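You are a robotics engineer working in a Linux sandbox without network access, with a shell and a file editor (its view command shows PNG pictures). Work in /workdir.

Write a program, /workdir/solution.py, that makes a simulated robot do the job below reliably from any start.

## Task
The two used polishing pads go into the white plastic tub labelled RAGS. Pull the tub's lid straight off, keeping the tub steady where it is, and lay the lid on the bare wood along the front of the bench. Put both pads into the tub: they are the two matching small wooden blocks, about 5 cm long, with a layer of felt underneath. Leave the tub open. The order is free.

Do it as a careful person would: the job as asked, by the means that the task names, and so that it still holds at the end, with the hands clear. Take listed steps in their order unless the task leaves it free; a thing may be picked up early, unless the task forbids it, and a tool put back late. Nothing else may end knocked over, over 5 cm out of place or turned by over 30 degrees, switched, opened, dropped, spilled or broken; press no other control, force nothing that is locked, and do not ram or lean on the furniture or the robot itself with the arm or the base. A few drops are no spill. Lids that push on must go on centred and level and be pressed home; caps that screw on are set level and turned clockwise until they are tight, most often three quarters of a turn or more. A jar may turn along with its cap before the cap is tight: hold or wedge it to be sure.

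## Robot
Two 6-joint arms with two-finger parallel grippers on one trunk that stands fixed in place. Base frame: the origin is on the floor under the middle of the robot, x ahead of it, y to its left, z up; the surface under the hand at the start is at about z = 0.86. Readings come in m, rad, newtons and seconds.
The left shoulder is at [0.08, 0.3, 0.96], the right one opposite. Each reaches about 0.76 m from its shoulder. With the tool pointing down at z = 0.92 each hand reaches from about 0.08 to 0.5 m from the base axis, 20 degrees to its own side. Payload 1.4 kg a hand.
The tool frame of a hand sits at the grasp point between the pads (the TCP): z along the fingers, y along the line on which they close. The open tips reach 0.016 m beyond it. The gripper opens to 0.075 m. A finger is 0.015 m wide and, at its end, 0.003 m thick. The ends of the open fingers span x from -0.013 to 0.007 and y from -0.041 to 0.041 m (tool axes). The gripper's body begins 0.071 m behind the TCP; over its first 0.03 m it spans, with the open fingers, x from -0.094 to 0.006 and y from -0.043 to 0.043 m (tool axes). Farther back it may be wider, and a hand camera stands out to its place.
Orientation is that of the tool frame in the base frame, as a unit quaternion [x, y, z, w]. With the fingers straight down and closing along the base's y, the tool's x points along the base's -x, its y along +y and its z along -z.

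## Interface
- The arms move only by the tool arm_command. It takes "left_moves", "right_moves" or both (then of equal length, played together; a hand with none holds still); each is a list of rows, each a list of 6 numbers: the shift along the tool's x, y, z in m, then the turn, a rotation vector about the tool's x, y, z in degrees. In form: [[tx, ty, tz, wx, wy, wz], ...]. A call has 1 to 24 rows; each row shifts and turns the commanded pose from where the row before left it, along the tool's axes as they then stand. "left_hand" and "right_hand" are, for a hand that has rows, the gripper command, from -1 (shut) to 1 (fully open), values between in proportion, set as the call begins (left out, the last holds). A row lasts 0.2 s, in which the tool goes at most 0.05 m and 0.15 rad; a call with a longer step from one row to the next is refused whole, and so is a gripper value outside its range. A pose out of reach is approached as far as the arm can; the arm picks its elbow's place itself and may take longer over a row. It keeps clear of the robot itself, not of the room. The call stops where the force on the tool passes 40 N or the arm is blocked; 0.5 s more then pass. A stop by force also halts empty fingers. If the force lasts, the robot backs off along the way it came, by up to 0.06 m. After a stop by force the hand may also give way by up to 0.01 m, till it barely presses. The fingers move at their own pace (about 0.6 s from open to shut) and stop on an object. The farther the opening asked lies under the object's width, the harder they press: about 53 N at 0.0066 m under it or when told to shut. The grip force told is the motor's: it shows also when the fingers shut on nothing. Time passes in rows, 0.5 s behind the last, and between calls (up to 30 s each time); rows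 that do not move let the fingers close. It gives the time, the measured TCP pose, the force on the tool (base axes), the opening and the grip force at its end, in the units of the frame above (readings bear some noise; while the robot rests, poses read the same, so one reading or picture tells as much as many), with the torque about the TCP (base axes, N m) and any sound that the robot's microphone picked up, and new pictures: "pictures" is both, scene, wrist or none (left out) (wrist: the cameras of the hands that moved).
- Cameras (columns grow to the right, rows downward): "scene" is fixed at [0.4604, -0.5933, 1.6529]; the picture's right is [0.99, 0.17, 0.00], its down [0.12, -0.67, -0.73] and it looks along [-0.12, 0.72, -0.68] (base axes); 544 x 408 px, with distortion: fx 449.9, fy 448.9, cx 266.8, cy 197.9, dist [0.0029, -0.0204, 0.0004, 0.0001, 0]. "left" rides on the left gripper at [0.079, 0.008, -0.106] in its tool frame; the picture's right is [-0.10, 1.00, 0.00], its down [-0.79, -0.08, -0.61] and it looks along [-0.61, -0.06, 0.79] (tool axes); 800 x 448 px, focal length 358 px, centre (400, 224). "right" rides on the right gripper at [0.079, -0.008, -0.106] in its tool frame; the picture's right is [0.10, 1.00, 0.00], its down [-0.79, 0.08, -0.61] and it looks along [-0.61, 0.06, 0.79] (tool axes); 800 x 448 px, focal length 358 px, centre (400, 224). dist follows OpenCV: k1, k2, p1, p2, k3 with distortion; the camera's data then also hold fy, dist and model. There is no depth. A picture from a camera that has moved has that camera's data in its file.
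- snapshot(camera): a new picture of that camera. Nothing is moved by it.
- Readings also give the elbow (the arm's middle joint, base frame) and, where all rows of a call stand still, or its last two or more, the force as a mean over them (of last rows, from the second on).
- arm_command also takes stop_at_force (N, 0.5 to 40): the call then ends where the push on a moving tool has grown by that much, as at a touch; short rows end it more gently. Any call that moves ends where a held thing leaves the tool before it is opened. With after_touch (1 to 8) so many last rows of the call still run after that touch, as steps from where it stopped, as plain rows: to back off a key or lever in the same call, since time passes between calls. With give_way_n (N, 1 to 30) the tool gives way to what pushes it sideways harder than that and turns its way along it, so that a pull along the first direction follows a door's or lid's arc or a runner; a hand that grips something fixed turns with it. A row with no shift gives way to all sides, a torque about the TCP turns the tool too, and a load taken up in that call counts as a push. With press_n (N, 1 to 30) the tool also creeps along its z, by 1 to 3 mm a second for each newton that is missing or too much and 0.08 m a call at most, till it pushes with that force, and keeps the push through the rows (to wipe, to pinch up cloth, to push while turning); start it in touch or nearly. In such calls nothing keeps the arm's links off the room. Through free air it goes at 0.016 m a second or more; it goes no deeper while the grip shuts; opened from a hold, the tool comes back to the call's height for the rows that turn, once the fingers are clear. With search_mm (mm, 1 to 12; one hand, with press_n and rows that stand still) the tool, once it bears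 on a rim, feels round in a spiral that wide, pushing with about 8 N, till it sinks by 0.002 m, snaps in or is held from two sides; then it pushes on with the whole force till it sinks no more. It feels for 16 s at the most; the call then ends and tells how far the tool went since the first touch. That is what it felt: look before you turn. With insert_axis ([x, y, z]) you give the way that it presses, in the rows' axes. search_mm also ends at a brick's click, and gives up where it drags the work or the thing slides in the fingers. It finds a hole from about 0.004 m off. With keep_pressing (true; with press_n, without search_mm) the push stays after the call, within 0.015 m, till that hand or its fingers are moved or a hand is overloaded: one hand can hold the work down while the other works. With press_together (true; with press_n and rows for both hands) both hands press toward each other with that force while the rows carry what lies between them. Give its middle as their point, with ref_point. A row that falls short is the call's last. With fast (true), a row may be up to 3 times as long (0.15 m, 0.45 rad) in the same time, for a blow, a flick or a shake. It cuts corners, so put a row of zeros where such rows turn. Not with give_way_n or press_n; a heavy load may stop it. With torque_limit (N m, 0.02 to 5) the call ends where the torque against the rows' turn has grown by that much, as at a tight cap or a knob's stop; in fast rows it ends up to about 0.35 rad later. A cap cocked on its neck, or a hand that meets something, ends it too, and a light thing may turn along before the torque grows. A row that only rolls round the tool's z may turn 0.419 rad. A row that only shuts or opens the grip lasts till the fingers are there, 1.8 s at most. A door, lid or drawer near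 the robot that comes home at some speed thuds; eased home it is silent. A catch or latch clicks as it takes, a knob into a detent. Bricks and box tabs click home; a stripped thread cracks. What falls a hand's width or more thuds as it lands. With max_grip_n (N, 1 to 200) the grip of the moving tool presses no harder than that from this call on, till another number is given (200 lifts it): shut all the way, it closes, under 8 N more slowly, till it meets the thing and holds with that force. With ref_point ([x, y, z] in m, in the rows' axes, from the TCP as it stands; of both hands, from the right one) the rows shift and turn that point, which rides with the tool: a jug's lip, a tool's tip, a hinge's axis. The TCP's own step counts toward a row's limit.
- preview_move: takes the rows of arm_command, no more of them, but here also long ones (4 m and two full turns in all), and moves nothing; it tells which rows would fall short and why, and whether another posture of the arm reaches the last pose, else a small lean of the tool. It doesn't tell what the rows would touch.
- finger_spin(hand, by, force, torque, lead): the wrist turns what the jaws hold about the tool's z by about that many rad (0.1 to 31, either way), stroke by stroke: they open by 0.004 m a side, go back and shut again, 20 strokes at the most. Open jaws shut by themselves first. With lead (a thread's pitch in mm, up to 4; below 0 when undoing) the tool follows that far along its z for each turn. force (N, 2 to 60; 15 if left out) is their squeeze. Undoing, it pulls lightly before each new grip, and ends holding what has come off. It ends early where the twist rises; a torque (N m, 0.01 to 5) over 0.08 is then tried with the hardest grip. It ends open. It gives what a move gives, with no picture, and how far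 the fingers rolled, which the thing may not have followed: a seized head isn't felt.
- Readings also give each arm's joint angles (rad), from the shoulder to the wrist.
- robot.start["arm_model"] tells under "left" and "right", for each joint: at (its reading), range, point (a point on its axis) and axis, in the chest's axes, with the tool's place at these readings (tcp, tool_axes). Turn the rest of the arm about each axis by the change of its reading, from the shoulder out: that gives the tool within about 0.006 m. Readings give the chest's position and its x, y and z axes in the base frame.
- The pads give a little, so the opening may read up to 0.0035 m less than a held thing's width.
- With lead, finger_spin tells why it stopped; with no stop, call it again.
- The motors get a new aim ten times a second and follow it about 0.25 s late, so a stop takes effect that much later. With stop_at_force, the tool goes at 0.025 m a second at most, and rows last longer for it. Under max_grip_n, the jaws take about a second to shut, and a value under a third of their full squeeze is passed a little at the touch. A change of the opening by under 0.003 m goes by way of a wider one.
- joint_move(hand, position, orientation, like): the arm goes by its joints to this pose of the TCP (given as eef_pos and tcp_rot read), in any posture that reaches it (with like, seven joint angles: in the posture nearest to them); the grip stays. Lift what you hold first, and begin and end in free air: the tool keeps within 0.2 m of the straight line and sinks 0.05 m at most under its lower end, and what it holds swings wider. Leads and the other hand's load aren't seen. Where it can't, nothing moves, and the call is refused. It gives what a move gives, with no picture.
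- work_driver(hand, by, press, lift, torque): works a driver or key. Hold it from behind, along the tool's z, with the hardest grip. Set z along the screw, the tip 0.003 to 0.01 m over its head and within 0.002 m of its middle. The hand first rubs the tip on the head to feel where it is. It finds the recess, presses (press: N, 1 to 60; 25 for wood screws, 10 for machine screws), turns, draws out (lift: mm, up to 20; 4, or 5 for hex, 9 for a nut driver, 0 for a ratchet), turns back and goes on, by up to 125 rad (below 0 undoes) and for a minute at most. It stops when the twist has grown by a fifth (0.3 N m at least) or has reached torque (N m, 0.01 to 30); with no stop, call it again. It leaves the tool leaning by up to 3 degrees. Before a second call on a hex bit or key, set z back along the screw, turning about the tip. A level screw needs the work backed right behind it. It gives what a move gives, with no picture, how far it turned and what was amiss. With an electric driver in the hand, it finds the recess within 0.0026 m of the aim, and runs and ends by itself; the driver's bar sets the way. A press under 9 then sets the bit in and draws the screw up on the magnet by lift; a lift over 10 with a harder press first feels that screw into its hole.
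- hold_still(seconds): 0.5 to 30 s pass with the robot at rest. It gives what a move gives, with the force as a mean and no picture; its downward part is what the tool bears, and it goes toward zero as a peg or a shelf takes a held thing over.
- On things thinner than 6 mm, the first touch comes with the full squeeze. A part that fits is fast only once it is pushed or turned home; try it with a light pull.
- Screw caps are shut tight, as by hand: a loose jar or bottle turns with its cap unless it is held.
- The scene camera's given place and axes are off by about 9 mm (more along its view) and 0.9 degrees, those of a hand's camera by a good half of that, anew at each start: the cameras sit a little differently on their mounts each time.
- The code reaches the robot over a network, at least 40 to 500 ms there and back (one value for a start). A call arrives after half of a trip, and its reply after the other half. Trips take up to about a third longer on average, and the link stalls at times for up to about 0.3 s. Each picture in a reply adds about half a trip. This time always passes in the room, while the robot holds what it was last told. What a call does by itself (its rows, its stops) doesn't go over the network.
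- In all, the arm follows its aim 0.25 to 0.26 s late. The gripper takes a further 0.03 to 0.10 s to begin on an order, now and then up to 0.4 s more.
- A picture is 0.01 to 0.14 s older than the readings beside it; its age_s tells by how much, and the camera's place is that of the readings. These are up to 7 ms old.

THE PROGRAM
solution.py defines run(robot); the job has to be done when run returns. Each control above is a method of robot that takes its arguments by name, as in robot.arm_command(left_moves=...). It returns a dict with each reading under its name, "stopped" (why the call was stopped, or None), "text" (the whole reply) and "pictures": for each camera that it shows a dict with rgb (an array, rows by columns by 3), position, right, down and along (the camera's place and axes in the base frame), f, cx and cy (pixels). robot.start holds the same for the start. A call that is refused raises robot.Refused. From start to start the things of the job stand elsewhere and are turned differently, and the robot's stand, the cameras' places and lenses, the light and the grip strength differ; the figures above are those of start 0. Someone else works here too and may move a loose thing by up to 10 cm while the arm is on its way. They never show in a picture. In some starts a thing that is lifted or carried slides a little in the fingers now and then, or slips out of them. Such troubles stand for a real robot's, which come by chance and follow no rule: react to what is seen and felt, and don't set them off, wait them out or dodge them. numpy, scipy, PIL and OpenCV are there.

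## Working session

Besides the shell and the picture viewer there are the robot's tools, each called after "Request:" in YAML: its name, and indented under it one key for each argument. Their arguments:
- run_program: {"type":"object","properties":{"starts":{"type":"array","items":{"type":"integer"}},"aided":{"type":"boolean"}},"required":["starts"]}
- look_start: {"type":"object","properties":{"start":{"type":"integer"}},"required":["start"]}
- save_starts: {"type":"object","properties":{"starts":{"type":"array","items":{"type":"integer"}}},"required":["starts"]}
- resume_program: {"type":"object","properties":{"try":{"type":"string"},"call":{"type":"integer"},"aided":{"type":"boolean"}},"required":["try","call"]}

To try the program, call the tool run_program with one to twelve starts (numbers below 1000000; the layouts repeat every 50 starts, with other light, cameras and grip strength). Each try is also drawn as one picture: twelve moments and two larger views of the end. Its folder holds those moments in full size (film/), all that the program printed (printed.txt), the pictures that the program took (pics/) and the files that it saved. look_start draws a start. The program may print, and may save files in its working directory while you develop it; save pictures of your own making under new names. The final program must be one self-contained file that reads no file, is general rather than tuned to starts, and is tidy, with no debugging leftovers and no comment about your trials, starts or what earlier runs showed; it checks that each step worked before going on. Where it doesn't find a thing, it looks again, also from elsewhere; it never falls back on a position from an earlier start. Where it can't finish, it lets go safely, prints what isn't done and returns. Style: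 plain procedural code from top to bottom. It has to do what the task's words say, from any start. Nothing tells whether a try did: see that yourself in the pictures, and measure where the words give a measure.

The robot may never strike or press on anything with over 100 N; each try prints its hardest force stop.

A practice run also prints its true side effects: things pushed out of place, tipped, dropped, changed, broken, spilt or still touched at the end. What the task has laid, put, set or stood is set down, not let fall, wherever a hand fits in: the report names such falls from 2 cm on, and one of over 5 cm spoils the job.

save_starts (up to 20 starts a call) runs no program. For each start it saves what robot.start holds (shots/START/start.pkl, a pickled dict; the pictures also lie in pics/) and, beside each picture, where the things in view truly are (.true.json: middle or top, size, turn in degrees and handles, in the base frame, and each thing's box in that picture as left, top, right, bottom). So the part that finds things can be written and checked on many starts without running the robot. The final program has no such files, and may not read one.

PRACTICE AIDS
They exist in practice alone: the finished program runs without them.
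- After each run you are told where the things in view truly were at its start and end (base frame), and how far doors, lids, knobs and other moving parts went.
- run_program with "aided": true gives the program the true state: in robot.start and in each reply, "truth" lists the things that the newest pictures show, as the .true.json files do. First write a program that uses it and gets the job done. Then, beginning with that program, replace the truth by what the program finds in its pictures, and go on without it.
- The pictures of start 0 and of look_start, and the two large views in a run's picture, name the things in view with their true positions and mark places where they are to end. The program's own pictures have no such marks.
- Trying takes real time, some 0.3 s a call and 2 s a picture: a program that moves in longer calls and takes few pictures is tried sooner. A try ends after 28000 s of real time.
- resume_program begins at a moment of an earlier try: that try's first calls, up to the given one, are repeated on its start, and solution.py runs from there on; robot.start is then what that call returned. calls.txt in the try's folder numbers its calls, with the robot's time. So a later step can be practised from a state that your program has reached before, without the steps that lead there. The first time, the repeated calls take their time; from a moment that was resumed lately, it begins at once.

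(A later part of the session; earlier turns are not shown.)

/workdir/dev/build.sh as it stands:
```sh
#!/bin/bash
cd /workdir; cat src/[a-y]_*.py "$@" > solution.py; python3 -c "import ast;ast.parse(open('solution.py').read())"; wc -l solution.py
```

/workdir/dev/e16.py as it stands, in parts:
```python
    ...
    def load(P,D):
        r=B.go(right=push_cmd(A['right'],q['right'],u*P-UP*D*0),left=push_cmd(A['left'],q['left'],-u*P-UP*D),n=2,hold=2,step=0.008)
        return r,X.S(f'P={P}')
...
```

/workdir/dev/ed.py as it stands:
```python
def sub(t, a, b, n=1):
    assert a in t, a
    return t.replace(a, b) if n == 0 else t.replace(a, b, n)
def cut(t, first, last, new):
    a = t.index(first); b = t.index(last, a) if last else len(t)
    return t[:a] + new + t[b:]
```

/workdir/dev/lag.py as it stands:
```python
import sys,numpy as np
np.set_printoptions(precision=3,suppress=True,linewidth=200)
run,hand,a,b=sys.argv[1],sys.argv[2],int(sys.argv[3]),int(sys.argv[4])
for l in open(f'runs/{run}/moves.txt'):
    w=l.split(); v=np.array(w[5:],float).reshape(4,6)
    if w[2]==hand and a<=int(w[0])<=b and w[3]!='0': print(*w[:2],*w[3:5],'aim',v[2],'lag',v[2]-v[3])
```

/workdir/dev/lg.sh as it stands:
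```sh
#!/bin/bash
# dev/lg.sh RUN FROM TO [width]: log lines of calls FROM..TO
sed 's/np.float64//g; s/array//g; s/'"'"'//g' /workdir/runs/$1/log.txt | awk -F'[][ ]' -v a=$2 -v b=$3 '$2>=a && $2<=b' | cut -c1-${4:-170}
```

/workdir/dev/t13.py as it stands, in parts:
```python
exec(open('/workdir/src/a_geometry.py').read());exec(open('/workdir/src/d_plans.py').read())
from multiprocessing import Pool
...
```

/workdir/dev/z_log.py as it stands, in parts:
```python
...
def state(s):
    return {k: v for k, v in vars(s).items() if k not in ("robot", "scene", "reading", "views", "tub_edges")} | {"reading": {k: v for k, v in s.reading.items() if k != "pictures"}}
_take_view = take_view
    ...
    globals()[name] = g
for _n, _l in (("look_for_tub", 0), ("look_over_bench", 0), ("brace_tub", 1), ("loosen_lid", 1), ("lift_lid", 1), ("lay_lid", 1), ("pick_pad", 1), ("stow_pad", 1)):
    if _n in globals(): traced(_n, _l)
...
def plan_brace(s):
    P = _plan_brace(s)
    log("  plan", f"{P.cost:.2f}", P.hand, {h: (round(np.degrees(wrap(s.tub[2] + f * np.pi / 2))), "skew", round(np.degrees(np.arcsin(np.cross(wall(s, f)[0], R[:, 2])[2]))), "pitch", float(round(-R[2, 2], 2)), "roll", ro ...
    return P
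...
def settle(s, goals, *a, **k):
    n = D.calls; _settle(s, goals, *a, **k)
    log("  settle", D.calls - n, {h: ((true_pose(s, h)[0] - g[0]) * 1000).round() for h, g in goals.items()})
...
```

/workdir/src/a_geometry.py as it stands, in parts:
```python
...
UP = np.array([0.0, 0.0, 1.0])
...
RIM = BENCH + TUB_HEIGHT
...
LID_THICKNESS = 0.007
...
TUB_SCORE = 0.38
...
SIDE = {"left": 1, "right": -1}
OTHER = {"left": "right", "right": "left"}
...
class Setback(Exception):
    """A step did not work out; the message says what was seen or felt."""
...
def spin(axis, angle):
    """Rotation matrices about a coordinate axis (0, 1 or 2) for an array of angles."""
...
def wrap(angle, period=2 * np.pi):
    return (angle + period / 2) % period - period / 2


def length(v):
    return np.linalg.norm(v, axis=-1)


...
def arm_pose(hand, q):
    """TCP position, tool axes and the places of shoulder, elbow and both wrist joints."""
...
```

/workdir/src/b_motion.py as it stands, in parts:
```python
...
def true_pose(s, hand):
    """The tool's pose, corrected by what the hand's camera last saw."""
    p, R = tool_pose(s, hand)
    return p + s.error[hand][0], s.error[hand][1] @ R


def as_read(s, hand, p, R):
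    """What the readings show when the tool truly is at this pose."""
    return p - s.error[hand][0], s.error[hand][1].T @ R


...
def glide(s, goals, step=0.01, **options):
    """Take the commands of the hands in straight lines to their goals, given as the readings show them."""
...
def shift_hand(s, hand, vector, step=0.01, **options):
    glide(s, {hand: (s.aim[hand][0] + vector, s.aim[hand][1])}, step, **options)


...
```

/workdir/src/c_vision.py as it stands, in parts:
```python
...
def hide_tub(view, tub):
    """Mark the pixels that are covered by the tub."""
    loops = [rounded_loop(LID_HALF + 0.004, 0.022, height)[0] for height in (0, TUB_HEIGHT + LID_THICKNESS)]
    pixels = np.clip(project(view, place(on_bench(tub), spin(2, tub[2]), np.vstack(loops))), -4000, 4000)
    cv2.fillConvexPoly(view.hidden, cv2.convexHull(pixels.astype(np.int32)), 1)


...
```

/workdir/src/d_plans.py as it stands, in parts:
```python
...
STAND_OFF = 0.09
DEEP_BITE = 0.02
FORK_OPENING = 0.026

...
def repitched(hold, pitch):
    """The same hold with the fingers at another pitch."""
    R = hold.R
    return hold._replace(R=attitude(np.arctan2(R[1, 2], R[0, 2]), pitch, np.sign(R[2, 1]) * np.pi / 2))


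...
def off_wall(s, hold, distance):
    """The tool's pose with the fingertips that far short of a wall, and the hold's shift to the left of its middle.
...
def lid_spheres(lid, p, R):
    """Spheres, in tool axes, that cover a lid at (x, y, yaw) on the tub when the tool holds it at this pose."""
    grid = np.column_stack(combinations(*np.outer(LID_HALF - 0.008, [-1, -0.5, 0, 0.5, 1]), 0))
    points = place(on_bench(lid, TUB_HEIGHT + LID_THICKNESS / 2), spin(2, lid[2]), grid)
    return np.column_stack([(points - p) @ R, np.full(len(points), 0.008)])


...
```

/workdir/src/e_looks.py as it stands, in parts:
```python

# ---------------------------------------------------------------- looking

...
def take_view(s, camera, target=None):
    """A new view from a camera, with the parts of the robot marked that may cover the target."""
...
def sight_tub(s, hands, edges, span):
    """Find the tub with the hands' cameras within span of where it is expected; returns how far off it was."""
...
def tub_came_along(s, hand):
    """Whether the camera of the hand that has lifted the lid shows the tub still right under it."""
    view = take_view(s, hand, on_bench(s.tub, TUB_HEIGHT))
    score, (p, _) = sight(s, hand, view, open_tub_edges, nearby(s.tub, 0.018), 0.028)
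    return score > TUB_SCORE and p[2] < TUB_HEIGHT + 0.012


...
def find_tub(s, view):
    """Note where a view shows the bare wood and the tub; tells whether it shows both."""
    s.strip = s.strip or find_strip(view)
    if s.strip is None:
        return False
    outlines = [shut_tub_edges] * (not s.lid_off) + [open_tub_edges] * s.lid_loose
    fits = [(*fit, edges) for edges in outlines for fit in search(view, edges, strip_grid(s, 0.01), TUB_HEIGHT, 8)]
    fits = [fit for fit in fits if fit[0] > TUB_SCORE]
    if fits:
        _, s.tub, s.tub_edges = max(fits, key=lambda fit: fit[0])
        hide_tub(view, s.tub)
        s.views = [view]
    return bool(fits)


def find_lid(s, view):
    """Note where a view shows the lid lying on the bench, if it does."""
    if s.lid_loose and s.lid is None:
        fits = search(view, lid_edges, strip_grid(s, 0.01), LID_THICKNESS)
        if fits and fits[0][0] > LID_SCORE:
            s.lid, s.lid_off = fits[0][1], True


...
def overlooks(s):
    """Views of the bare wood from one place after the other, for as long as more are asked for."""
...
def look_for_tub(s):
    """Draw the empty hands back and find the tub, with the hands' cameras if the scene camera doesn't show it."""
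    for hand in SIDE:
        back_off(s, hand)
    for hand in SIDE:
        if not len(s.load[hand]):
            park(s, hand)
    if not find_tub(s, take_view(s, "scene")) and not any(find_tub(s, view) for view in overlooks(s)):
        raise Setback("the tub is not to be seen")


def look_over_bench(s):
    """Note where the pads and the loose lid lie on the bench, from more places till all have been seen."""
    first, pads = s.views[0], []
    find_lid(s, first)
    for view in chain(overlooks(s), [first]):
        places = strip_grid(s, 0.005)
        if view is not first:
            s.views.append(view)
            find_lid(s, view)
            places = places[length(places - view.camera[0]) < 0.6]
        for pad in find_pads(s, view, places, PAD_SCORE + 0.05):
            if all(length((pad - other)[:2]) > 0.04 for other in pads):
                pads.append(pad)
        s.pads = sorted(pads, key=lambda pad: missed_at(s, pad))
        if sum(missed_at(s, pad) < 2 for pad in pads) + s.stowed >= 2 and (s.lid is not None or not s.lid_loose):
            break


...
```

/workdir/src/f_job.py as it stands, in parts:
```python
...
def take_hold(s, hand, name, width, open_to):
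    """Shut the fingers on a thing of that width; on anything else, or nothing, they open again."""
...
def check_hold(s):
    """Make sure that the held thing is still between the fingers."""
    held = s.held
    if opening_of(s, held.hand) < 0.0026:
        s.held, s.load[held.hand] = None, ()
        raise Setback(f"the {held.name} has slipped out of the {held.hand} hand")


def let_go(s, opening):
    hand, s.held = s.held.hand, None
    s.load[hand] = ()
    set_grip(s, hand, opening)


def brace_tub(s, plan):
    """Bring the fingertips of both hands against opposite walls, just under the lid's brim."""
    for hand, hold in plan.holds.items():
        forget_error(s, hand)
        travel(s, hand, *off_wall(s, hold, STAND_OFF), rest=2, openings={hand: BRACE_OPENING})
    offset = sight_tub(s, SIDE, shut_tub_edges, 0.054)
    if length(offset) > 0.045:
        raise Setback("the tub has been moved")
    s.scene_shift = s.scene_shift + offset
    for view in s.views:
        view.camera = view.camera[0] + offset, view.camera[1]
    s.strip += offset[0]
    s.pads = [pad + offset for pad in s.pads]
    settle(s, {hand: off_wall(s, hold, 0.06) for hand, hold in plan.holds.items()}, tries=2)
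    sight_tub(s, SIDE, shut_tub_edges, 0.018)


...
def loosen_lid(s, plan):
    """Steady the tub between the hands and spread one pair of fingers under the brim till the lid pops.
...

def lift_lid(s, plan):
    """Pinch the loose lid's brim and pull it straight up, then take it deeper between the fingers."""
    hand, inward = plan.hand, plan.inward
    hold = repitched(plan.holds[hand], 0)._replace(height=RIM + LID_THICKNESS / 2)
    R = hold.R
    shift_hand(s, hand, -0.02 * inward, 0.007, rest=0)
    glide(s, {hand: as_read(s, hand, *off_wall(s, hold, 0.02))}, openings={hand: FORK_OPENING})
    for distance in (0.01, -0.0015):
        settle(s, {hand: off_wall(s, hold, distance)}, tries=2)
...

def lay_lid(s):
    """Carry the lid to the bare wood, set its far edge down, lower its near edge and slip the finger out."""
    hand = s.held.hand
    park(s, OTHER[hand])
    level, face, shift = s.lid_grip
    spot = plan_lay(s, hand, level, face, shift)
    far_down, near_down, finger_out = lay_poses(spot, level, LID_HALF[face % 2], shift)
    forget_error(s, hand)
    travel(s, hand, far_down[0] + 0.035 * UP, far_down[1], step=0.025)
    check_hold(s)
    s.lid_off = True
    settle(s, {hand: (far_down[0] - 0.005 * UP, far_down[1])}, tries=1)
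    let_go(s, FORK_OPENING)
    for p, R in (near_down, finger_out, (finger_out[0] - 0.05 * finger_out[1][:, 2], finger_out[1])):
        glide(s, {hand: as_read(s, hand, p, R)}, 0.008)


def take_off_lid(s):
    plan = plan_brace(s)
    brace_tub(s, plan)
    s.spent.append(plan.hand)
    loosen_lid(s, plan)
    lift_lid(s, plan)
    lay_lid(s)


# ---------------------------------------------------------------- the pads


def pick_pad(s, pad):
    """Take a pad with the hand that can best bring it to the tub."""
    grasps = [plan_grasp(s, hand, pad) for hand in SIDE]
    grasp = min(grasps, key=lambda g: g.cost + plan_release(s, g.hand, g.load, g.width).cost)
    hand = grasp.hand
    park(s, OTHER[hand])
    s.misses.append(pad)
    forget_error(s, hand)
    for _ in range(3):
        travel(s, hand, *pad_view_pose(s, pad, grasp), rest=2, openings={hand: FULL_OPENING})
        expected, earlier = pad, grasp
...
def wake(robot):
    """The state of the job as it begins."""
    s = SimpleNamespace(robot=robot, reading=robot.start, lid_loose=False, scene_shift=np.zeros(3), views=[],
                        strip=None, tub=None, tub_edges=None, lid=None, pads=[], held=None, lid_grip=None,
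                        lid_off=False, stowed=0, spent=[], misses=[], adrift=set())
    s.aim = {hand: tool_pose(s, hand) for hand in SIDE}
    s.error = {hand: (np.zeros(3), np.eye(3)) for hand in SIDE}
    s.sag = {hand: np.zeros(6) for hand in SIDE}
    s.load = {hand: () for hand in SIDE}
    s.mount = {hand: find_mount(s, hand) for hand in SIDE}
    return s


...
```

```bash
cd /workdir && python3 - <<'E'
exec(open('dev/ed.py').read())
t=open('src/e_looks.py').read()
t=cut(t,'''    fits = [fit for fit in fits if fit[0] > TUB_SCORE]''',"def find_lid",'''    fits = [fit for fit in fits if fit[0] > TUB_SCORE]
    if fits:
        _, tub, s.tub_edges = max(fits, key=lambda fit: fit[0])
        if s.tub is not None:
            tub[2] = s.tub[2] + wrap(tub[2] - s.tub[2], np.pi)
        s.tub = tub
        hide_tub(view, tub)
        s.views = [view]
    return bool(fits)


''')
t=cut(t,'''    if not find_tub(s, take_view(s, "scene")) and''',"def look_over_bench",'''    scene = take_view(s, "scene")
    if find_tub(s, scene):
        return
    if s.lid_loose and not s.lid_off:  # a lid that lies askew spoils the outline; the hands look before they touch
        hide_tub(scene, s.tub)
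        s.views = [scene]
    elif not any(find_tub(s, view) for view in overlooks(s)):
        raise Setback("the tub is not to be seen")


''')
open('src/e_looks.py','w').write(t)

t=open('src/d_plans.py').read()
t=sub(t,"DEEP_BITE = 0.02\n","LID_DRAW = 0.022\nDEEP_BITE = 0.02\n")
open('src/d_plans.py','w').write(t)

t=open('src/f_job.py').read()
t=sub(t,"offset = sight_tub(s, SIDE, shut_tub_edges, 0.054)","edges = open_tub_edges if s.lid_loose else shut_tub_edges\n    offset = sight_tub(s, SIDE, edges, 0.054)")
t=sub(t,"sight_tub(s, SIDE, shut_tub_edges, 0.018)","sight_tub(s, SIDE, edges, 0.018)")
t=sub(t,'''    """Bring the fingertips of both hands against opposite walls, just under the lid's brim."""''','''    """Bring both hands up to opposite walls and let their cameras measure where they stand."""''')
t=cut(t,"def lift_lid(s, plan):","def lay_lid",'''def push_lid_back(s, plan):
    """Slide a lid that lies askew on the tub toward the hand that is to take it, till its far edge is flush."""
    hand = OTHER[plan.hand]
    for distance, height in ((0.035, 0.003), (0.012, 0.003), (-0.002, 0.003), (0.01, 0.003), (0.002, -0.02)):
        settle(s, {hand: off_wall(s, plan.holds[hand]._replace(height=RIM + height), distance)}, tries=2)


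def pinch_lid(s, plan, approach):
    """Fork the level fingers round the lid's brim, by these distances from the wall, and shut them."""
    hand = plan.hand
    hold = repitched(plan.holds[hand], 0)._replace(height=RIM + LID_THICKNESS / 2)
    glide(s, {hand: as_read(s, hand, *off_wall(s, hold, approach[0]))}, openings={hand: FORK_OPENING})
    for distance in approach[1:]:
        settle(s, {hand: off_wall(s, hold, distance)}, tries=2)
    take_hold(s, hand, "lid", LID_THICKNESS, FORK_OPENING)
    s.load[hand] = lid_spheres(s.tub - s.lid_drawn * plan.inward, *true_pose(s, hand))
    s.lid_grip = spin(2, -s.tub[2] - hold.face * np.pi / 2) @ hold.R, hold.face, hold.shift


def lift_lid(s, hand, height):
    """Pull the pinched lid straight up; it goes back down if the tub comes with it."""
    p, R = true_pose(s, hand)
    if s.lid_loose:
        settle(s, {hand: (p + height * UP, R)}, tries=2, near=0.007)
        check_hold(s)
        s.lid_loose = bool(s.lid_drawn) or not tub_came_along(s, hand)
    if not s.lid_loose:
        settle(s, {hand: (p, R)}, tries=2)
        let_go(s, FORK_OPENING)
        raise Setback("the lid has snapped shut again")


def draw_lid(s, plan):
    """Rest the lifted lid on the rim, nearer to the hand, so that more of it can be taken between the fingers."""
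    p, R = s.held.taken_at
    s.lid_drawn = LID_DRAW
    shift_hand(s, plan.hand, -LID_DRAW * plan.inward, rest=0)
    settle(s, {plan.hand: (p - LID_DRAW * plan.inward + 0.001 * UP, R)}, tries=2)
    let_go(s, FORK_OPENING)


''')
t=cut(t,"def take_off_lid(s):","# ------",'''def take_off_lid(s):
    """Loosen the lid, or go on with one that has fallen back onto the tub; lift it and lay it down."""
    plan = s.brace = s.brace if s.lid_loose else plan_brace(s)
    brace_tub(s, plan)
    if s.lid_loose:
        push_lid_back(s, plan)
        pinch_lid(s, plan, (0.05, 0.04, 0.015, 0.004 if s.lid_drawn else -0.003))
    else:
        s.spent.append(plan.hand)
        s.lid_drawn = 0
        loosen_lid(s, plan)
        shift_hand(s, plan.hand, -0.02 * plan.inward, 0.007, rest=0)
        pinch_lid(s, plan, (0.02, 0.01, -0.0015))
    if not s.lid_drawn:
        lift_lid(s, plan.hand, 0.025)
        draw_lid(s, plan)
        pinch_lid(s, plan, (0.02, 0.0045))
    lift_lid(s, plan.hand, 0.04)
    lay_lid(s)


''')
t=sub(t,"held=None, lid_grip=None,","held=None, lid_grip=None, brace=None, lid_drawn=0,")
open('src/f_job.py','w').write(t)
t=open('dev/z_log.py').read()
t=sub(t,'("lift_lid", 1), ','("push_lid_back", 1), ("pinch_lid", 1), ("lift_lid", 1), ("draw_lid", 1), ')
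t=sub(t,'"views", "tub_edges")','"views", "tub_edges", "brace")')
open('dev/z_log.py','w').write(t)
E
dev/build.sh dev/z_log.py
```

```text
1588 solution.py
```

Request:
run_program:
  starts: [14]
  aided: true

```text
start 14: the program ran to its end; ended at 203 s after 121 calls; force stops 0; side effects: none; picture: runs/044_start14/film.png
truly, at the start (base frame, m): white tub middle [0.609, 0.063, 0.935], turned -11.0 degrees; bench front strip top [0.605, -0.55, 0.86], turned -90.0 degrees; felt oil pad middle [0.685, -0.065, 0.874], turned -164.0 degrees; felt wax pad middle [0.549, -0.109, 0.874], turned -127.0 degrees; white tub lid middle [0.609, 0.063, 1.014], turned -11.0 degrees; oil dish middle [0.795, 0.28, 0.874], turned -90.0 degrees; sanding block middle [0.815, 0.37, 0.878], turned -2.0 degrees; guitar bridge middle [0.795, -0.115, 0.869], turned -10.0 degrees; bone nut blank middle [0.835, 0.195, 0.866], turned -82.0 degrees
truly, at the end (base frame, m): white tub middle [0.614, 0.06, 0.935], turned -9.0 degrees; bench front strip top [0.605, -0.55, 0.86], turned -90.0 degrees; white tub lid middle [0.607, -0.274, 0.863], turned -91.0 degrees
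truly, parts that move: pickup selector switch turns from -22 (shut) to 22 (open) degrees: -0 at the start, -0 to -0 on the way, -0 at the end; low E tuning key turns from 0 (shut) to 360 (open) degrees: -0 at the start, -0 to -0 on the way, -0 at the end; A tuning key turns from 0 (shut) to 360 (open) degrees: -0 at the start, -0 to -0 on the way, -0 at the end; D tuning key turns from 0 (shut) to 360 (open) degrees: -0 at the start, -0 to -0 on the way, -0 at the end; high E tuning key turns from 0 (shut) to 360 (open) degrees: 0 at the start, 0 to 0 on the way, 0 at the end
Setback: the pad did not get into the tub's mouth.
```

```bash
cd /workdir && dev/lg.sh 044_start14 26 125 165 | grep -v "search\|look_\|press\|grasp\|release" | sed 's/oil pad.*//' | head -75; python3 dev/lag.py 044_start14 right 95 106
```

```text
[28 t=48]   after loosen_lid ite tub:[0.611, 0.063, 0.935]y-10t0 tub lid:[0.611, 0.063, 1.016]y-10t1 
[29 t=49] pinch_lid
[32 t=53]   settle 2 {right: ([-1., -1.,  1.])}
[34 t=56]   settle 2 {right: ([ 0., -1.,  3.])}
[35 t=57]   grip right 0 -> 0.0058 50.8 true tcp [ 0.584 -0.001  1.015]
[36 t=57]   after pinch_lid ite tub:[0.612, 0.063, 0.935]y-10t0 tub lid:[0.611, 0.064, 1.016]y-11t2 
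[36 t=57] lift_lid right 0.025
[38 t=60]   settle 2 {right: ([1., 1., 2.])}
[39 t=60]   v08 sight right open_tub_edges score 0.53 h 0.180 at [0.591 0.067 2.986] vs truth [-21.   4.] 1deg dz -16.6 tilt 8.6 (0.5s)
[40 t=60]   after lift_lid ite tub:[0.612, 0.063, 0.935]y-10t0 tub lid:[0.612, 0.065, 1.041]y-11t2 
[40 t=60] draw_lid
[43 t=66]   settle 2 {right: ([-0.,  0., -2.])}
[44 t=67]   grip right 0.026 -> 0.0259 0.0 true tcp [ 0.578 -0.023  1.015]
[45 t=67]   after draw_lid ite tub:[0.611, 0.063, 0.935]y-10t0 tub lid:[0.604, 0.046, 1.014]y-10t0 
[45 t=67] pinch_lid
[48 t=71]   settle 2 {right: ([ 0.,  0., -1.])}
[49 t=73]   grip right 0 -> 0.0061 50.7 true tcp [ 0.583 -0.006  1.016]
[50 t=73]   after pinch_lid ite tub:[0.612, 0.063, 0.935]y-10t0 tub lid:[0.605, 0.046, 1.015]y-10t1 
[50 t=73] lift_lid right 0.04
[52 t=76]   settle 2 {right: ([0., 0., 2.])}
[53 t=76]   after lift_lid ite tub:[0.612, 0.063, 0.935]y-10t0 tub lid:[0.605, 0.047, 1.054]y-10t2 
[53 t=76] lay_lid
[55 t=82]   lay at [ 0.591 -0.28   0.   ] strip 0.591
[57 t=88]   settle 1 {right: ([ 1., -0., 11.])}
[58 t=90]   grip right 0.026 -> 0.0259 0.1 true tcp [ 0.557 -0.282  0.916]
[62 t=95]   after lay_lid ite tub:[0.612, 0.063, 0.935]y-10t0 tub lid:[0.607, -0.274, 0.863]y-91t0 
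[66 t=104]   v10 sight right open_tub_edges score 0.62 h 0.219 at [0.597 0.084 3.009] vs truth [-15.  21.] 2deg dz -13.5 tilt 4.8 (0.8s)
[66 t=104]   v10 pads 2: 0.50[-18.  -4.  -1.] 0.49[-18.  -4.  -0.] 0.42[-16.  -1.   3.] 0.35[-15.  -2.  -1.]
[66 t=104] pick_pad
[68 t=109]   v11 pads 1: 0.43[ 4. 14.  1.] 0.41[ 7. 15.  0.] 0.30FALSE[ 0.72 -0.02  1.89] 0.22[ 19. -26. -85.]
[68 t=109]   v11 sight right pad_edges score 0.46 h 0.101 at [ 0.691 -0.052  0.294] vs truth [ 6. 13.] 1deg dz -6.3 tilt 7.8 (0.2s)
[70 t=113]   settle 2 {right: ([-1., -1., -4.])}
[71 t=113]   v12 sight right pad_edges score 0.43 h 0.039 at [ 0.688 -0.055  0.288] vs truth [ 3. 10.] 1deg dz -19.2 tilt 8.0 (0.3s)
[72 t=115]   settle 1 {right: ([-0., -1.,  1.])}
[73 t=117]   settle 1 {right: ([1., 0., 1.])}
[74 t=119]   grip right 0 -> 0.0313 51.1 true tcp [ 0.687 -0.058  0.884]
[76 t=121]   after pick_pad ite tub:[0.612, 0.063, 0.935]y-10t0 tub lid:[0.607, -0.274, 0.863]y-91t0 
[76 t=121] stow_pad
[78 t=124]   v13 sight right open_tub_edges score 0.56 h 0.218 at [0.599 0.083 3.004] vs truth [-13.  20.] 2deg dz -12.1 tilt 5.0 (0.5s)
[81 t=131]   settle 2 {right: ([ -1.,   1., -10.])}
[82 t=133]   settle 1 {right: ([-0., -0., 18.])}
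[82 t=133]   SETBACK in stow_pad the pad did not get into the tubs mouth
[83 t=133]   after stow_pad ite tub:[0.612, 0.063, 0.935]y-10t0 tub lid:[0.607, -0.274, 0.863]y-91t0 
[84 t=134]   grip right 0 -> 0.0313 51.2 true tcp [0.594 0.079 1.043]
[86 t=135] stow_pad
[88 t=139]   v15 sight right open_tub_edges score 0.59 h 0.214 at [0.601 0.077 3.003] vs truth [-11.  14.] 2deg dz -13.3 tilt 5.3 (0.6s)
[90 t=145]   settle 1 {right: ([1., 1., 1.])}
[91 t=147]   settle 1 {right: ([ 1., -0., -7.])}
[92 t=148]    ! None thud
[92 t=148]   grip right 0.044 -> 0.0443 0.1 true tcp [0.597 0.074 1.02 ]
[94 t=150]   after stow_pad ite tub:[0.613, 0.059, 0.935]y-9t0 tub lid:[0.607, -0.274, 0.863]y-91t0 
[98 t=159]   v17 sight right open_tub_edges score 0.58 h 0.224 at [0.598 0.08  3.026] vs truth [-15.  21.] 2deg dz -11.2 tilt 5.6 (0.8s)
[98 t=159]   v17 pads 1: 0.43[-16.  -1.  -4.] 0.21[-14. -17.  76.] 0.19FALSE[0.56 0.2  1.41] 0.17FALSE[0.48 0.18 1.6 ]
[98 t=159] pick_pad
[100 t=163]   v18 pads 1: 0.45[ 1. 12.  6.] 0.38[-2.  8.  3.] 0.35[ 5. 17.  5.] 0.25FALSE[ 0.48 -0.09  1.64]
[100 t=163]   v18 sight right pad_edges score 0.46 h 0.093 at [ 0.551 -0.098  1.   ] vs truth [ 2. 11.] 4deg dz -5.9 tilt 6.9 (0.3s)
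[101 t=166]   settle 1 {right: ([-0.,  1.,  1.])}
[102 t=166]   v19 sight right pad_edges score 0.43 h 0.071 at [ 0.55  -0.095  1.   ] vs truth [ 1. 14.] 4deg dz -7.0 tilt 8.0 (0.3s)
[103 t=168]   settle 1 {right: ([0., 0., 3.])}
[104 t=170]   settle 1 {right: ([-0., -1., -0.])}
[105 t=172]   grip right 0 -> 0.0313 50.9 true tcp [ 0.549 -0.098  0.884]
[107 t=173]   after pick_pad ite tub:[0.613, 0.059, 0.935]y-9t0 tub lid:[0.607, -0.274, 0.863]y-91t0 
[107 t=173] stow_pad
[109 t=177]   v20 sight right open_tub_edges score 0.52 h 0.209 at [0.601 0.08  3.027] vs truth [-12.  21.] 2deg dz -11.0 tilt 5.0 (0.6s)
[112 t=184]   settle 2 {right: ([ 0., -1., -1.])}
[113 t=186]   settle 1 {right: ([ 1.,  2., -5.])}
[114 t=188]   grip right 0.044 -> 0.0443 0.0 true tcp [0.594 0.078 1.022]
[116 t=189]   after stow_pad ite tub:[0.614, 0.06, 0.935]y-9t0 tub lid:[0.607, -0.274, 0.863]y-91t0 
[120 t=198]   v22 sight right open_tub_edges score 0.61 h 0.217 at [0.6   0.081 3.041] vs truth [-14.  21.] 3deg dz -13.5 tilt 4.9 (0.8s)
[120 t=198]   v22 pads 0: 0.24FALSE[0.48 0.24 1.6 ] 0.20FALSE[0.49 0.17 3.08] 0.17FALSE[0.46 0.1  3.09] 0.17FALSE[0.49 0.1  1.42]
[121 t=203] end ite tub:[0.614, 0.06, 0.935]y-9t0 tub lid:[0.607, -0.274, 0.863]y-91t0 
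95 look_for_tub 21 1 aim [-0.714 -0.531  1.931  1.084 -0.191 -0.125] lag [-0.011  0.     0.006 -0.    -0.004  0.009]
97 look_over_bench 10 2 aim [ 0.395 -0.085  1.521  1.102  0.101  0.179] lag [-0.002  0.003  0.002 -0.     0.002 -0.007]
99 pick_pad 6 2 aim [ 0.293  0.442  1.402  0.825 -0.224 -0.524] lag [-0.009  0.003 -0.002  0.    -0.007 -0.011]
101 pick_pad 4 1 aim [ 0.326  0.666  1.147  0.861 -0.286 -0.634] lag [-0.     0.017 -0.025  0.021 -0.006 -0.01 ]
103 pick_pad 3 1 aim [ 0.336  0.683  1.187  0.795 -0.286 -0.611] lag [-0.001  0.01   0.011 -0.01  -0.006  0.002]
104 pick_pad 5 1 aim [ 0.355  0.742  1.227  0.685 -0.265 -0.59 ] lag [-0.001  0.015 -0.    -0.001 -0.001  0.001]
105 pick_pad 1 3 aim [ 0.355  0.742  1.227  0.685 -0.265 -0.59 ] lag [ 0.     0.014 -0.003  0.002 -0.     0.002]
106 pick_pad 4 1 aim [ 0.33   0.654  1.171  0.835 -0.276 -0.612] lag [-0.006 -0.018  0.     0.001 -0.005 -0.006]
```

```bash
cd /workdir && cat > dev/t45.py <<'E'
exec(open('/workdir/dev/off.py').read())
rows=[]
for r in sys.argv[1:]:
  for f in sorted(glob.glob(f'/workdir/runs/{r}/moves.txt')):
    for l in open(f):
        w=l.split(); v=np.array(w[5:],float).reshape(4,6)
        if w[3]=='0' or w[4]=='0' or w[1] in('loosen_lid',) or int(w[3])>12: continue
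        p=arm_pose(w[2],v[3])[0]; J=arm_pose(w[2],v[3])[2]
        rows.append((f.split('/')[3],w[2],v[3]-v[1],v[2]-v[3],length((J[3]-J[0])[:2]),length((J[3]-J[1])[:2]),v[3]))
for key in sorted({r[:2] for r in rows}):
    R=[r for r in rows if r[:2]==key]; out=[]
    if len(R)<15: continue
    for j in range(6):
        S=[r for r in R if abs(r[2][j])>0.008]
        A=np.array([[1,np.sign(r[2][j])] for r in S]); b=np.array([r[3][j] for r in S])
        c=np.linalg.lstsq(A,b,rcond=None)[0]; out.append(f"{c[0]*1000:5.1f}±{c[1]*1000:4.1f}({(b-A@c).std()*1000:.0f})")
    print(key,len(R),*out)
S=[r for r in rows if abs(r[2][1])>0.008]
for lo in np.arange(0.15,0.6,0.05):
    for sg in (1,-1):
        b=np.array([r[3][1] for r in S if lo<=r[4]<lo+0.05 and np.sign(r[2][1])==sg])
        if len(b): print(f"reach {lo:.2f} dir {sg} n {len(b)} lag {np.median(b)*1000:.1f} sd {b.std()*1000:.1f}")
E
python3 dev/t45.py '04[1-4]*'; python3 dev/lag.py 044_start14 right 76 92
```

```text
('041_start14', 'right') 41  -0.4± 3.5(4)   3.9±12.4(6)  -6.9± 9.9(7)   9.0± 6.0(13)   0.6± 3.4(3)  -0.6± 2.1(5)
('042_start14', 'right') 50  -1.3± 3.9(4)  -1.1±12.3(7)  -2.0± 6.7(8)   3.8± 3.1(11)  -1.1± 4.6(4)  -0.6± 3.1(5)
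('043_start14', 'left') 41  -1.7± 2.9(5)   3.5± 8.3(5)  -8.2± 8.2(11)   4.1± 5.2(12)  -2.4± 4.9(4)  -1.3± 0.4(6)
('043_start14', 'right') 85 -19.4±13.1(11) -24.6±10.7(16)  12.1± 7.3(16)  -6.3± 6.4(12)  -7.1±10.0(10)  -5.3± 4.0(10)
('044_start14', 'right') 59  -3.9± 3.7(3)  -3.2±14.8(6)  -1.3± 9.2(9)   2.8± 6.5(12)  -1.1± 4.5(4)  -3.5± 3.3(5)
reach 0.15 dir -1 n 11 lag -8.5 sd 3.8
reach 0.20 dir -1 n 10 lag -12.6 sd 8.6
reach 0.25 dir 1 n 33 lag 4.3 sd 13.2
reach 0.25 dir -1 n 4 lag -9.0 sd 3.0
reach 0.30 dir 1 n 8 lag 17.1 sd 5.0
reach 0.30 dir -1 n 4 lag -3.0 sd 2.9
reach 0.35 dir 1 n 1 lag 3.3 sd 0.0
reach 0.35 dir -1 n 5 lag -29.8 sd 18.5
reach 0.40 dir 1 n 4 lag -2.2 sd 17.0
reach 0.40 dir -1 n 5 lag -17.8 sd 21.2
reach 0.45 dir 1 n 33 lag 10.1 sd 9.1
reach 0.45 dir -1 n 9 lag -21.2 sd 11.8
reach 0.50 dir 1 n 30 lag 11.2 sd 16.7
reach 0.50 dir -1 n 38 lag -22.8 sd 18.0
77 stow_pad 11 2 aim [0.651 0.383 0.988 1.208 0.457 0.755] lag [ 0.001 -0.009 -0.001 -0.001  0.007  0.002]
79 stow_pad 14 1 aim [ 0.581  0.823  0.666  0.486 -0.083 -0.045] lag [-0.005  0.005 -0.003 -0.012 -0.002 -0.001]
80 stow_pad 2 1 aim [ 0.571  0.846  0.652  0.473 -0.096 -0.046] lag [-0.007  0.015 -0.009 -0.002 -0.011 -0.004]
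81 stow_pad 2 1 aim [ 0.582  0.818  0.668  0.491 -0.082 -0.05 ] lag [-0.002 -0.019  0.004 -0.006 -0.001 -0.004]
82 stow_pad 3 1 aim [ 0.571  0.719  0.975  0.231 -0.097 -0.04 ] lag [-0.007 -0.021  0.018 -0.014 -0.005  0.001]
84 stow_pad 1 3 aim [ 0.571  0.719  0.975  0.231 -0.097 -0.04 ] lag [-0.007 -0.021  0.017 -0.014 -0.005  0.001]
85 look_for_tub 2 0 aim [ 0.571  0.735  0.88   0.311 -0.097 -0.04 ] lag [-0.007  0.003 -0.006  0.008 -0.006 -0.   ]
87 stow_pad 9 2 aim [0.53  0.379 1.015 1.111 0.301 0.453] lag [-0.004 -0.03   0.028 -0.011  0.011  0.005]
89 stow_pad 14 1 aim [ 0.573  0.824  0.663  0.484 -0.081 -0.057] lag [ 0.     0.008 -0.001 -0.012 -0.008 -0.009]
90 stow_pad 1 1 aim [ 0.574  0.832  0.662  0.469 -0.089 -0.066] lag [-0.001  0.006  0.001 -0.005 -0.013 -0.01 ]
91 stow_pad 5 1 aim [ 0.566  0.743  0.98   0.238 -0.094 -0.067] lag [-0.006 -0.028  0.021 -0.018 -0.013 -0.008]
92 stow_pad 1 3 aim [ 0.566  0.743  0.98   0.238 -0.094 -0.067] lag [-0.005 -0.026  0.014 -0.007 -0.006 -0.008]
```

Request:
run_program:
  starts: [0,1,3,4,5,7]
  aided: true

```text
start 0: the program ran to its end; ended at 268 s after 150 calls; force stops 0; side effects: none; picture: runs/045_start0/film.png
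truly, at the start (base frame, m): white tub middle [0.524, 0.17, 0.935], turned -88.0 degrees; felt oil pad middle [0.523, -0.16, 0.874], turned 135.0 degrees; felt wax pad middle [0.426, -0.061, 0.874], turned 110.0 degrees; white tub lid middle [0.524, 0.17, 1.014], turned -88.0 degrees; oil dish middle [0.695, 0.23, 0.874], turned -90.0 degrees; sanding block middle [0.715, 0.32, 0.878], turned -2.0 degrees; guitar bridge middle [0.695, -0.165, 0.869], turned -10.0 degrees; green buffing compound bar middle [0.753, -0.218, 0.871], turned -84.0 degrees; bone nut blank middle [0.735, 0.145, 0.866], turned -82.0 degrees; steel screw dish middle [0.695, -0.065, 0.872], turned -90.0 degrees; practice fingerboard middle [0.745, 0.515, 0.875], turned -90.0 degrees; D tuning key middle [0.799, 0.215, 0.905], turned to -0.0 degrees (shut 0.0, open 360.0); A tuning key middle [0.799, 0.18, 0.914], turned to -0.0 degrees (shut 0.0, open 360.0); fret hammer middle [0.775, 0.425, 0.87], turned 0.0 degrees; low E tuning key middle [0.799, 0.145, 0.922], turned to -0.0 degrees (shut 0.0, open 360.0); old toothbrush middle [0.765, -0.07, 0.871], turned -88.0 degrees
truly, at the end (base frame, m): white tub middle [0.529, 0.18, 0.935], turned -89.0 degrees; bench front strip top [0.505, -0.6, 0.86], turned -90.0 degrees; felt wax pad middle [0.542, 0.153, 0.893], turned 66.0 degrees; white tub lid middle [0.514, -0.32, 0.863], turned -180.0 degrees
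truly, parts that move: D tuning key turns from 0 (shut) to 360 (open) degrees: -0 at the start, -0 to -0 on the way, -0 at the end; A tuning key turns from 0 (shut) to 360 (open) degrees: -0 at the start, -0 to -0 on the way, -0 at the end; low E tuning key turns from 0 (shut) to 360 (open) degrees: -0 at the start, -0 to -0 on the way, -0 at the end; pickup selector switch turns from -22 (shut) to 22 (open) degrees: -0 at the start, -0 to -0 on the way, -0 at the end; first new fret slides from 0 (shut) to 2 (open) mm: 0 at the start, 0 to 0 on the way, 0 at the end; high E tuning key turns from 0 (shut) to 360 (open) degrees: 0 at the start, 0 to 0 on the way, 0 at the end; B tuning key turns from 0 (shut) to 360 (open) degrees: 0 at the start, 0 to 0 on the way, 0 at the end; G tuning key turns from 0 (shut) to 360 (open) degrees: 0 at the start, 0 to 0 on the way, 0 at the end
Setback: the lid has snapped shut again.

start 1: the program ran to its end; ended at 334 s after 173 calls; force stops 0; side effects: none; picture: runs/045_start1/film.png
truly, at the start (base frame, m): white tub middle [0.504, 0.07, 0.935], turned -154.0 degrees; felt oil pad middle [0.55, -0.181, 0.874], turned -114.0 degrees; felt wax pad middle [0.471, -0.132, 0.874], turned 111.0 degrees; white tub lid middle [0.504, 0.07, 1.014], turned -154.0 degrees; oil dish middle [0.695, 0.23, 0.874], turned -90.0 degrees; sanding block middle [0.715, 0.32, 0.878], turned -2.0 degrees; guitar bridge middle [0.695, -0.165, 0.869], turned -10.0 degrees; pickup selector switch middle [0.75, -0.334, 0.967], turned to -0.0 degrees (shut -22.0, open 22.0); green buffing compound bar middle [0.753, -0.218, 0.871], turned -84.0 degrees; bone nut blank middle [0.735, 0.145, 0.866], turned -82.0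 degrees; steel screw dish middle [0.695, -0.065, 0.872], turned -90.0 degrees; practice fingerboard middle [0.745, 0.515, 0.875], turned -90.0 degrees; D tuning key middle [0.799, 0.215, 0.905], turned to -0.0 degrees (shut 0.0, open 360.0); A tuning key middle [0.799, 0.18, 0.914], turned to -0.0 degrees (shut 0.0, open 360.0); low E tuning key middle [0.799, 0.145, 0.922], turned to -0.0 degrees (shut 0.0, open 360.0); old toothbrush middle [0.765, -0.07, 0.871], turned -88.0 degrees
truly, at the end (base frame, m): white tub middle [0.515, 0.071, 0.935], turned -152.0 degrees; bench front strip top [0.505, -0.6, 0.86], turned -90.0 degrees; felt oil pad middle [0.519, 0.082, 0.89], turned -111.0 degrees; white tub lid middle [0.511, 0.302, 0.863], turned 138.0 degrees
truly, parts that move: pickup selector switch turns from -22 (shut) to 22 (open) degrees: -0 at the start, -0 to -0 on the way, -0 at the end; D tuning key turns from 0 (shut) to 360 (open) degrees: -0 at the start, -0 to -0 on the way, -0 at the end; A tuning key turns from 0 (shut) to 360 (open) degrees: -0 at the start, -0 to -0 on the way, -0 at the end; low E tuning key turns from 0 (shut) to 360 (open) degrees: -0 at the start, -0 to -0 on the way, -0 at the end; first new fret slides from 0 (shut) to 2 (open) mm: 0 at the start, 0 to 0 on the way, 0 at the end; second new fret slides from 0 (shut) to 2 (open) mm: 0 at the start, 0 to 0 on the way, 0 at the end; bass thumbwheel turns from 0 (shut) to 360 (open) degrees: 0 at the start, 0 to 0 on the way, 0 at the end
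Setback: the lid has snapped shut again.

start 3: the program ran to its end; ended at 238 s after 114 calls; force stops 0; side effects: none; picture: runs/045_start3/film.png
truly, at the start (base frame, m): white tub middle [0.549, 0.024, 0.935], turned -73.0 degrees; felt oil pad middle [0.604, -0.259, 0.874], turned -95.0 degrees; felt wax pad middle [0.521, -0.281, 0.874], turned 28.0 degrees; guitar bridge middle [0.695, -0.215, 0.869], turned -10.0 degrees; first new fret middle [0.667, 0.465, 0.894], slid to 0.0 (shut 0.0, open 0.002); sanding block middle [0.715, 0.27, 0.878], turned -2.0 degrees; oil dish middle [0.695, 0.18, 0.874], turned -90.0 degrees; white tub lid middle [0.549, 0.024, 1.014], turned -73.0 degrees; second new fret middle [0.701, 0.465, 0.894], slid to 0.0 (shut 0.0, open 0.002); steel screw dish middle [0.695, -0.115, 0.872], turned -90.0 degrees; green buffing compound bar middle [0.753, -0.268, 0.871], turned -84.0 degrees; third new fret middle [0.733, 0.465, 0.894], slid to 0.0 (shut 0.0, open 0.002); practice fingerboard middle [0.745, 0.465, 0.875], turned -90.0 degrees; bone nut blank middle [0.735, 0.095, 0.866], turned -82.0 degrees; fret hammer middle [0.775, 0.375, 0.87], turned 0.0 degrees; old toothbrush middle [0.765, -0.12, 0.871], turned -88.0 degrees
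truly, at the end (base frame, m): white tub middle [0.555, 0.026, 0.935], turned -73.0 degrees; bench front strip top [0.505, -0.65, 0.86], turned -90.0 degrees; white tub lid middle [0.507, 0.237, 0.863], turned -77.0 degrees; first new fret middle [0.667, 0.465, 0.894], slid to 0.0 (shut 0.0, open 0.002)
truly, parts that move: first new fret slides from 0 (shut) to 2 (open) mm: 0 at the start, 0 to 0 on the way, 0 at the end; second new fret slides from 0 (shut) to 2 (open) mm: 0 at the start, 0 to 0 on the way, 0 at the end; third new fret slides from 0 (shut) to 2 (open) mm: 0 at the start, 0 to 0 on the way, 0 at the end; D tuning key turns from 0 (shut) to 360 (open) degrees: -0 at the start, -0 to -0 on the way, -0 at the end; A tuning key turns from 0 (shut) to 360 (open) degrees: -0 at the start, -0 to -0 on the way, -0 at the end; low E tuning key turns from 0 (shut) to 360 (open) degrees: -0 at the start, -0 to -0 on the way, -0 at the end; pickup selector switch turns from -22 (shut) to 22 (open) degrees: -0 at the start, -0 to -0 on the way, -0 at the end; high E tuning key turns from 0 (shut) to 360 (open) degrees: 0 at the start, 0 to 0 on the way, 0 at the end
Setback: the right camera does not show the pad where it was expected.

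start 4: the program ran to its end; ended at 214 s after 112 calls; force stops 0; side effects: none; picture: runs/045_start4/film.png
truly, at the start (base frame, m): white tub middle [0.532, 0.184, 0.935], turned 119.0 degrees; felt oil pad middle [0.561, -0.25, 0.874], turned 160.0 degrees; felt wax pad middle [0.434, -0.09, 0.874], turned -7.0 degrees; white tub lid middle [0.532, 0.184, 1.014], turned 119.0 degrees; first new fret middle [0.667, 0.465, 0.894], slid to 0.0 (shut 0.0, open 0.002); sanding block middle [0.715, 0.27, 0.878], turned -2.0 degrees; oil dish middle [0.695, 0.18, 0.874], turned -90.0 degrees; second new fret middle [0.701, 0.465, 0.894], slid to 0.0 (shut 0.0, open 0.002); steel screw dish middle [0.695, -0.115, 0.872], turned -90.0 degrees; practice fingerboard middle [0.745, 0.465, 0.875], turned -90.0 degrees; bone nut blank middle [0.735, 0.095, 0.866], turned -82.0 degrees; fret hammer middle [0.775, 0.375, 0.87], turned 0.0 degrees
truly, at the end (base frame, m): white tub middle [0.534, 0.183, 0.935], turned 120.0 degrees; bench front strip top [0.505, -0.65, 0.86], turned -90.0 degrees; felt oil pad middle [0.533, 0.142, 0.89], turned 25.0 degrees; felt wax pad middle [0.539, 0.198, 0.878], turned -40.0 degrees; white tub lid middle [0.505, -0.393, 0.863], turned 1.0 degrees; first new fret middle [0.667, 0.465, 0.894], slid to 0.0 (shut 0.0, open 0.002)
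truly, parts that move: first new fret slides from 0 (shut) to 2 (open) mm: 0 at the start, 0 to 0 on the way, 0 at the end; second new fret slides from 0 (shut) to 2 (open) mm: 0 at the start, 0 to 0 on the way, 0 at the end; low E tuning key turns from 0 (shut) to 360 (open) degrees: -0 at the start, -0 to -0 on the way, -0 at the end; A tuning key turns from 0 (shut) to 360 (open) degrees: -0 at the start, -0 to -0 on the way, -0 at the end; D tuning key turns from 0 (shut) to 360 (open) degrees: -0 at the start, -0 to -0 on the way, -0 at the end; pickup selector switch turns from -22 (shut) to 22 (open) degrees: -0 at the start, -0 to -0 on the way, -0 at the end; third new fret slides from 0 (shut) to 2 (open) mm: 0 at the start, 0 to 0 on the way, 0 at the end

start 5: the program ran to its end; ended at 90 s after 37 calls; force stops 0; side effects: none; picture: runs/045_start5/film.png
truly, at the start (base frame, m): white tub middle [0.474, 0.119, 0.935], turned 94.0 degrees; bench front strip top [0.455, -0.65, 0.86], turned -90.0 degrees; felt oil pad middle [0.468, -0.272, 0.874], turned -156.0 degrees; felt wax pad middle [0.38, -0.024, 0.874], turned 99.0 degrees; white tub lid middle [0.474, 0.119, 1.014], turned 94.0 degrees; guitar bridge middle [0.645, -0.215, 0.869], turned -10.0 degrees; sanding block middle [0.665, 0.27, 0.878], turned -2.0 degrees; first new fret middle [0.617, 0.465, 0.894], slid to 0.0 (shut 0.0, open 0.002); oil dish middle [0.645, 0.18, 0.874], turned -90.0 degrees; second new fret middle [0.651, 0.465, 0.894], slid to 0.0 (shut 0.0, open 0.002); green buffing compound bar middle [0.703, -0.268, 0.871], turned -84.0 degrees; steel screw dish middle [0.645, -0.115, 0.872], turned -90.0 degrees; third new fret middle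 [0.683, 0.465, 0.894], slid to 0.0 (shut 0.0, open 0.002); practice fingerboard middle [0.695, 0.465, 0.875], turned -90.0 degrees; bone nut blank middle [0.685, 0.095, 0.866], turned -82.0 degrees; fret hammer middle [0.725, 0.375, 0.87], turned 0.0 degrees
truly, at the end (base frame, m): white tub middle [0.474, 0.119, 0.935], turned 94.0 degrees; bench front strip top [0.455, -0.65, 0.86], turned -90.0 degrees; felt oil pad middle [0.468, -0.272, 0.874], turned -156.0 degrees; felt wax pad middle [0.38, -0.024, 0.874], turned 99.0 degrees; white tub lid middle [0.474, 0.119, 1.014], turned 94.0 degrees; first new fret middle [0.617, 0.465, 0.894], slid to 0.0 (shut 0.0, open 0.002); second new fret middle [0.651, 0.465, 0.894], slid to 0.0 (shut 0.0, open 0.002)
truly, parts that move: first new fret slides from 0 (shut) to 2 (open) mm: 0 at the start, 0 to 0 on the way, 0 at the end; second new fret slides from 0 (shut) to 2 (open) mm: 0 at the start, 0 to 0 on the way, 0 at the end; third new fret slides from 0 (shut) to 2 (open) mm: 0 at the start, 0 to 0 on the way, 0 at the end; low E tuning key turns from 0 (shut) to 360 (open) degrees: -0 at the start, -0 to -0 on the way, -0 at the end; A tuning key turns from 0 (shut) to 360 (open) degrees: -0 at the start, -0 to -0 on the way, -0 at the end; D tuning key turns from 0 (shut) to 360 (open) degrees: -0 at the start, -0 to -0 on the way, -0 at the end; high E tuning key turns from 0 (shut) to 360 (open) degrees: 0 at the start, 0 to 0 on the way, 0 at the end
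Setback: a pose was out of reach.
Setback: a pose was out of reach.
Setback: a pose was out of reach.
Setback: a pose was out of reach.
Not done: the lid is still on the tub.
Not done: 2 of the two pads did not get into the tub.

start 7: the program ran to its end; ended at 207 s after 112 calls; force stops 0; side effects: none; picture: runs/045_start7/film.png
truly, at the start (base frame, m): white tub middle [0.546, 0.117, 0.935], turned -87.0 degrees; bench front strip top [0.505, -0.65, 0.86], turned -90.0 degrees; felt oil pad middle [0.556, -0.212, 0.874], turned -128.0 degrees; felt wax pad middle [0.402, -0.102, 0.874], turned -49.0 degrees; white tub lid middle [0.546, 0.117, 1.014], turned -87.0 degrees; guitar bridge middle [0.695, -0.215, 0.869], turned -10.0 degrees; sanding block middle [0.715, 0.27, 0.878], turned -2.0 degrees; oil dish middle [0.695, 0.18, 0.874], turned -90.0 degrees; steel screw dish middle [0.695, -0.115, 0.872], turned -90.0 degrees; green buffing compound bar middle [0.753, -0.268, 0.871], turned -84.0 degrees; pickup selector switch middle [0.75, -0.384, 0.967], turned to -0.0 degrees (shut -22.0, open 22.0); bone nut blank middle [0.735, 0.095, 0.866], turned -82.0 degrees; old toothbrush middle [0.765, -0.12, 0.871], turned -88.0 degrees; D tuning key middle [0.799, 0.165, 0.905], turned to -0.0 degrees (shut 0.0, open 360.0); A tuning key middle [0.799, 0.13, 0.914], turned to -0.0 degrees (shut 0.0, open 360.0)
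truly, at the end (base frame, m): white tub middle [0.548, 0.123, 0.935], turned -90.0 degrees; bench front strip top [0.505, -0.65, 0.86], turned -90.0 degrees; felt oil pad middle [0.54, 0.145, 0.878], turned 168.0 degrees; felt wax pad middle [0.552, 0.109, 0.878], turned -12.0 degrees; white tub lid middle [0.523, -0.36, 0.863], turned 180.0 degrees
truly, parts that move: pickup selector switch turns from -22 (shut) to 22 (open) degrees: -0 at the start, -0 to -0 on the way, -0 at the end; D tuning key turns from 0 (shut) to 360 (open) degrees: -0 at the start, -0 to -0 on the way, -0 at the end; A tuning key turns from 0 (shut) to 360 (open) degrees: -0 at the start, -0 to -0 on the way, -0 at the end; low E tuning key turns from 0 (shut) to 360 (open) degrees: -0 at the start, -0 to -0 on the way, -0 at the end; bass thumbwheel turns from 0 (shut) to 360 (open) degrees: 0 at the start, 0 to 0 on the way, 0 at the end; first new fret slides from 0 (shut) to 2 (open) mm: 0 at the start, 0 to 0 on the way, 0 at the end; second new fret slides from 0 (shut) to 2 (open) mm: 0 at the start, 0 to 0 on the way, 0 at the end; third new fret slides from 0 (shut) to 2 (open) mm: 0 at the start, 0 to 0 on the way, 0 at the end
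```

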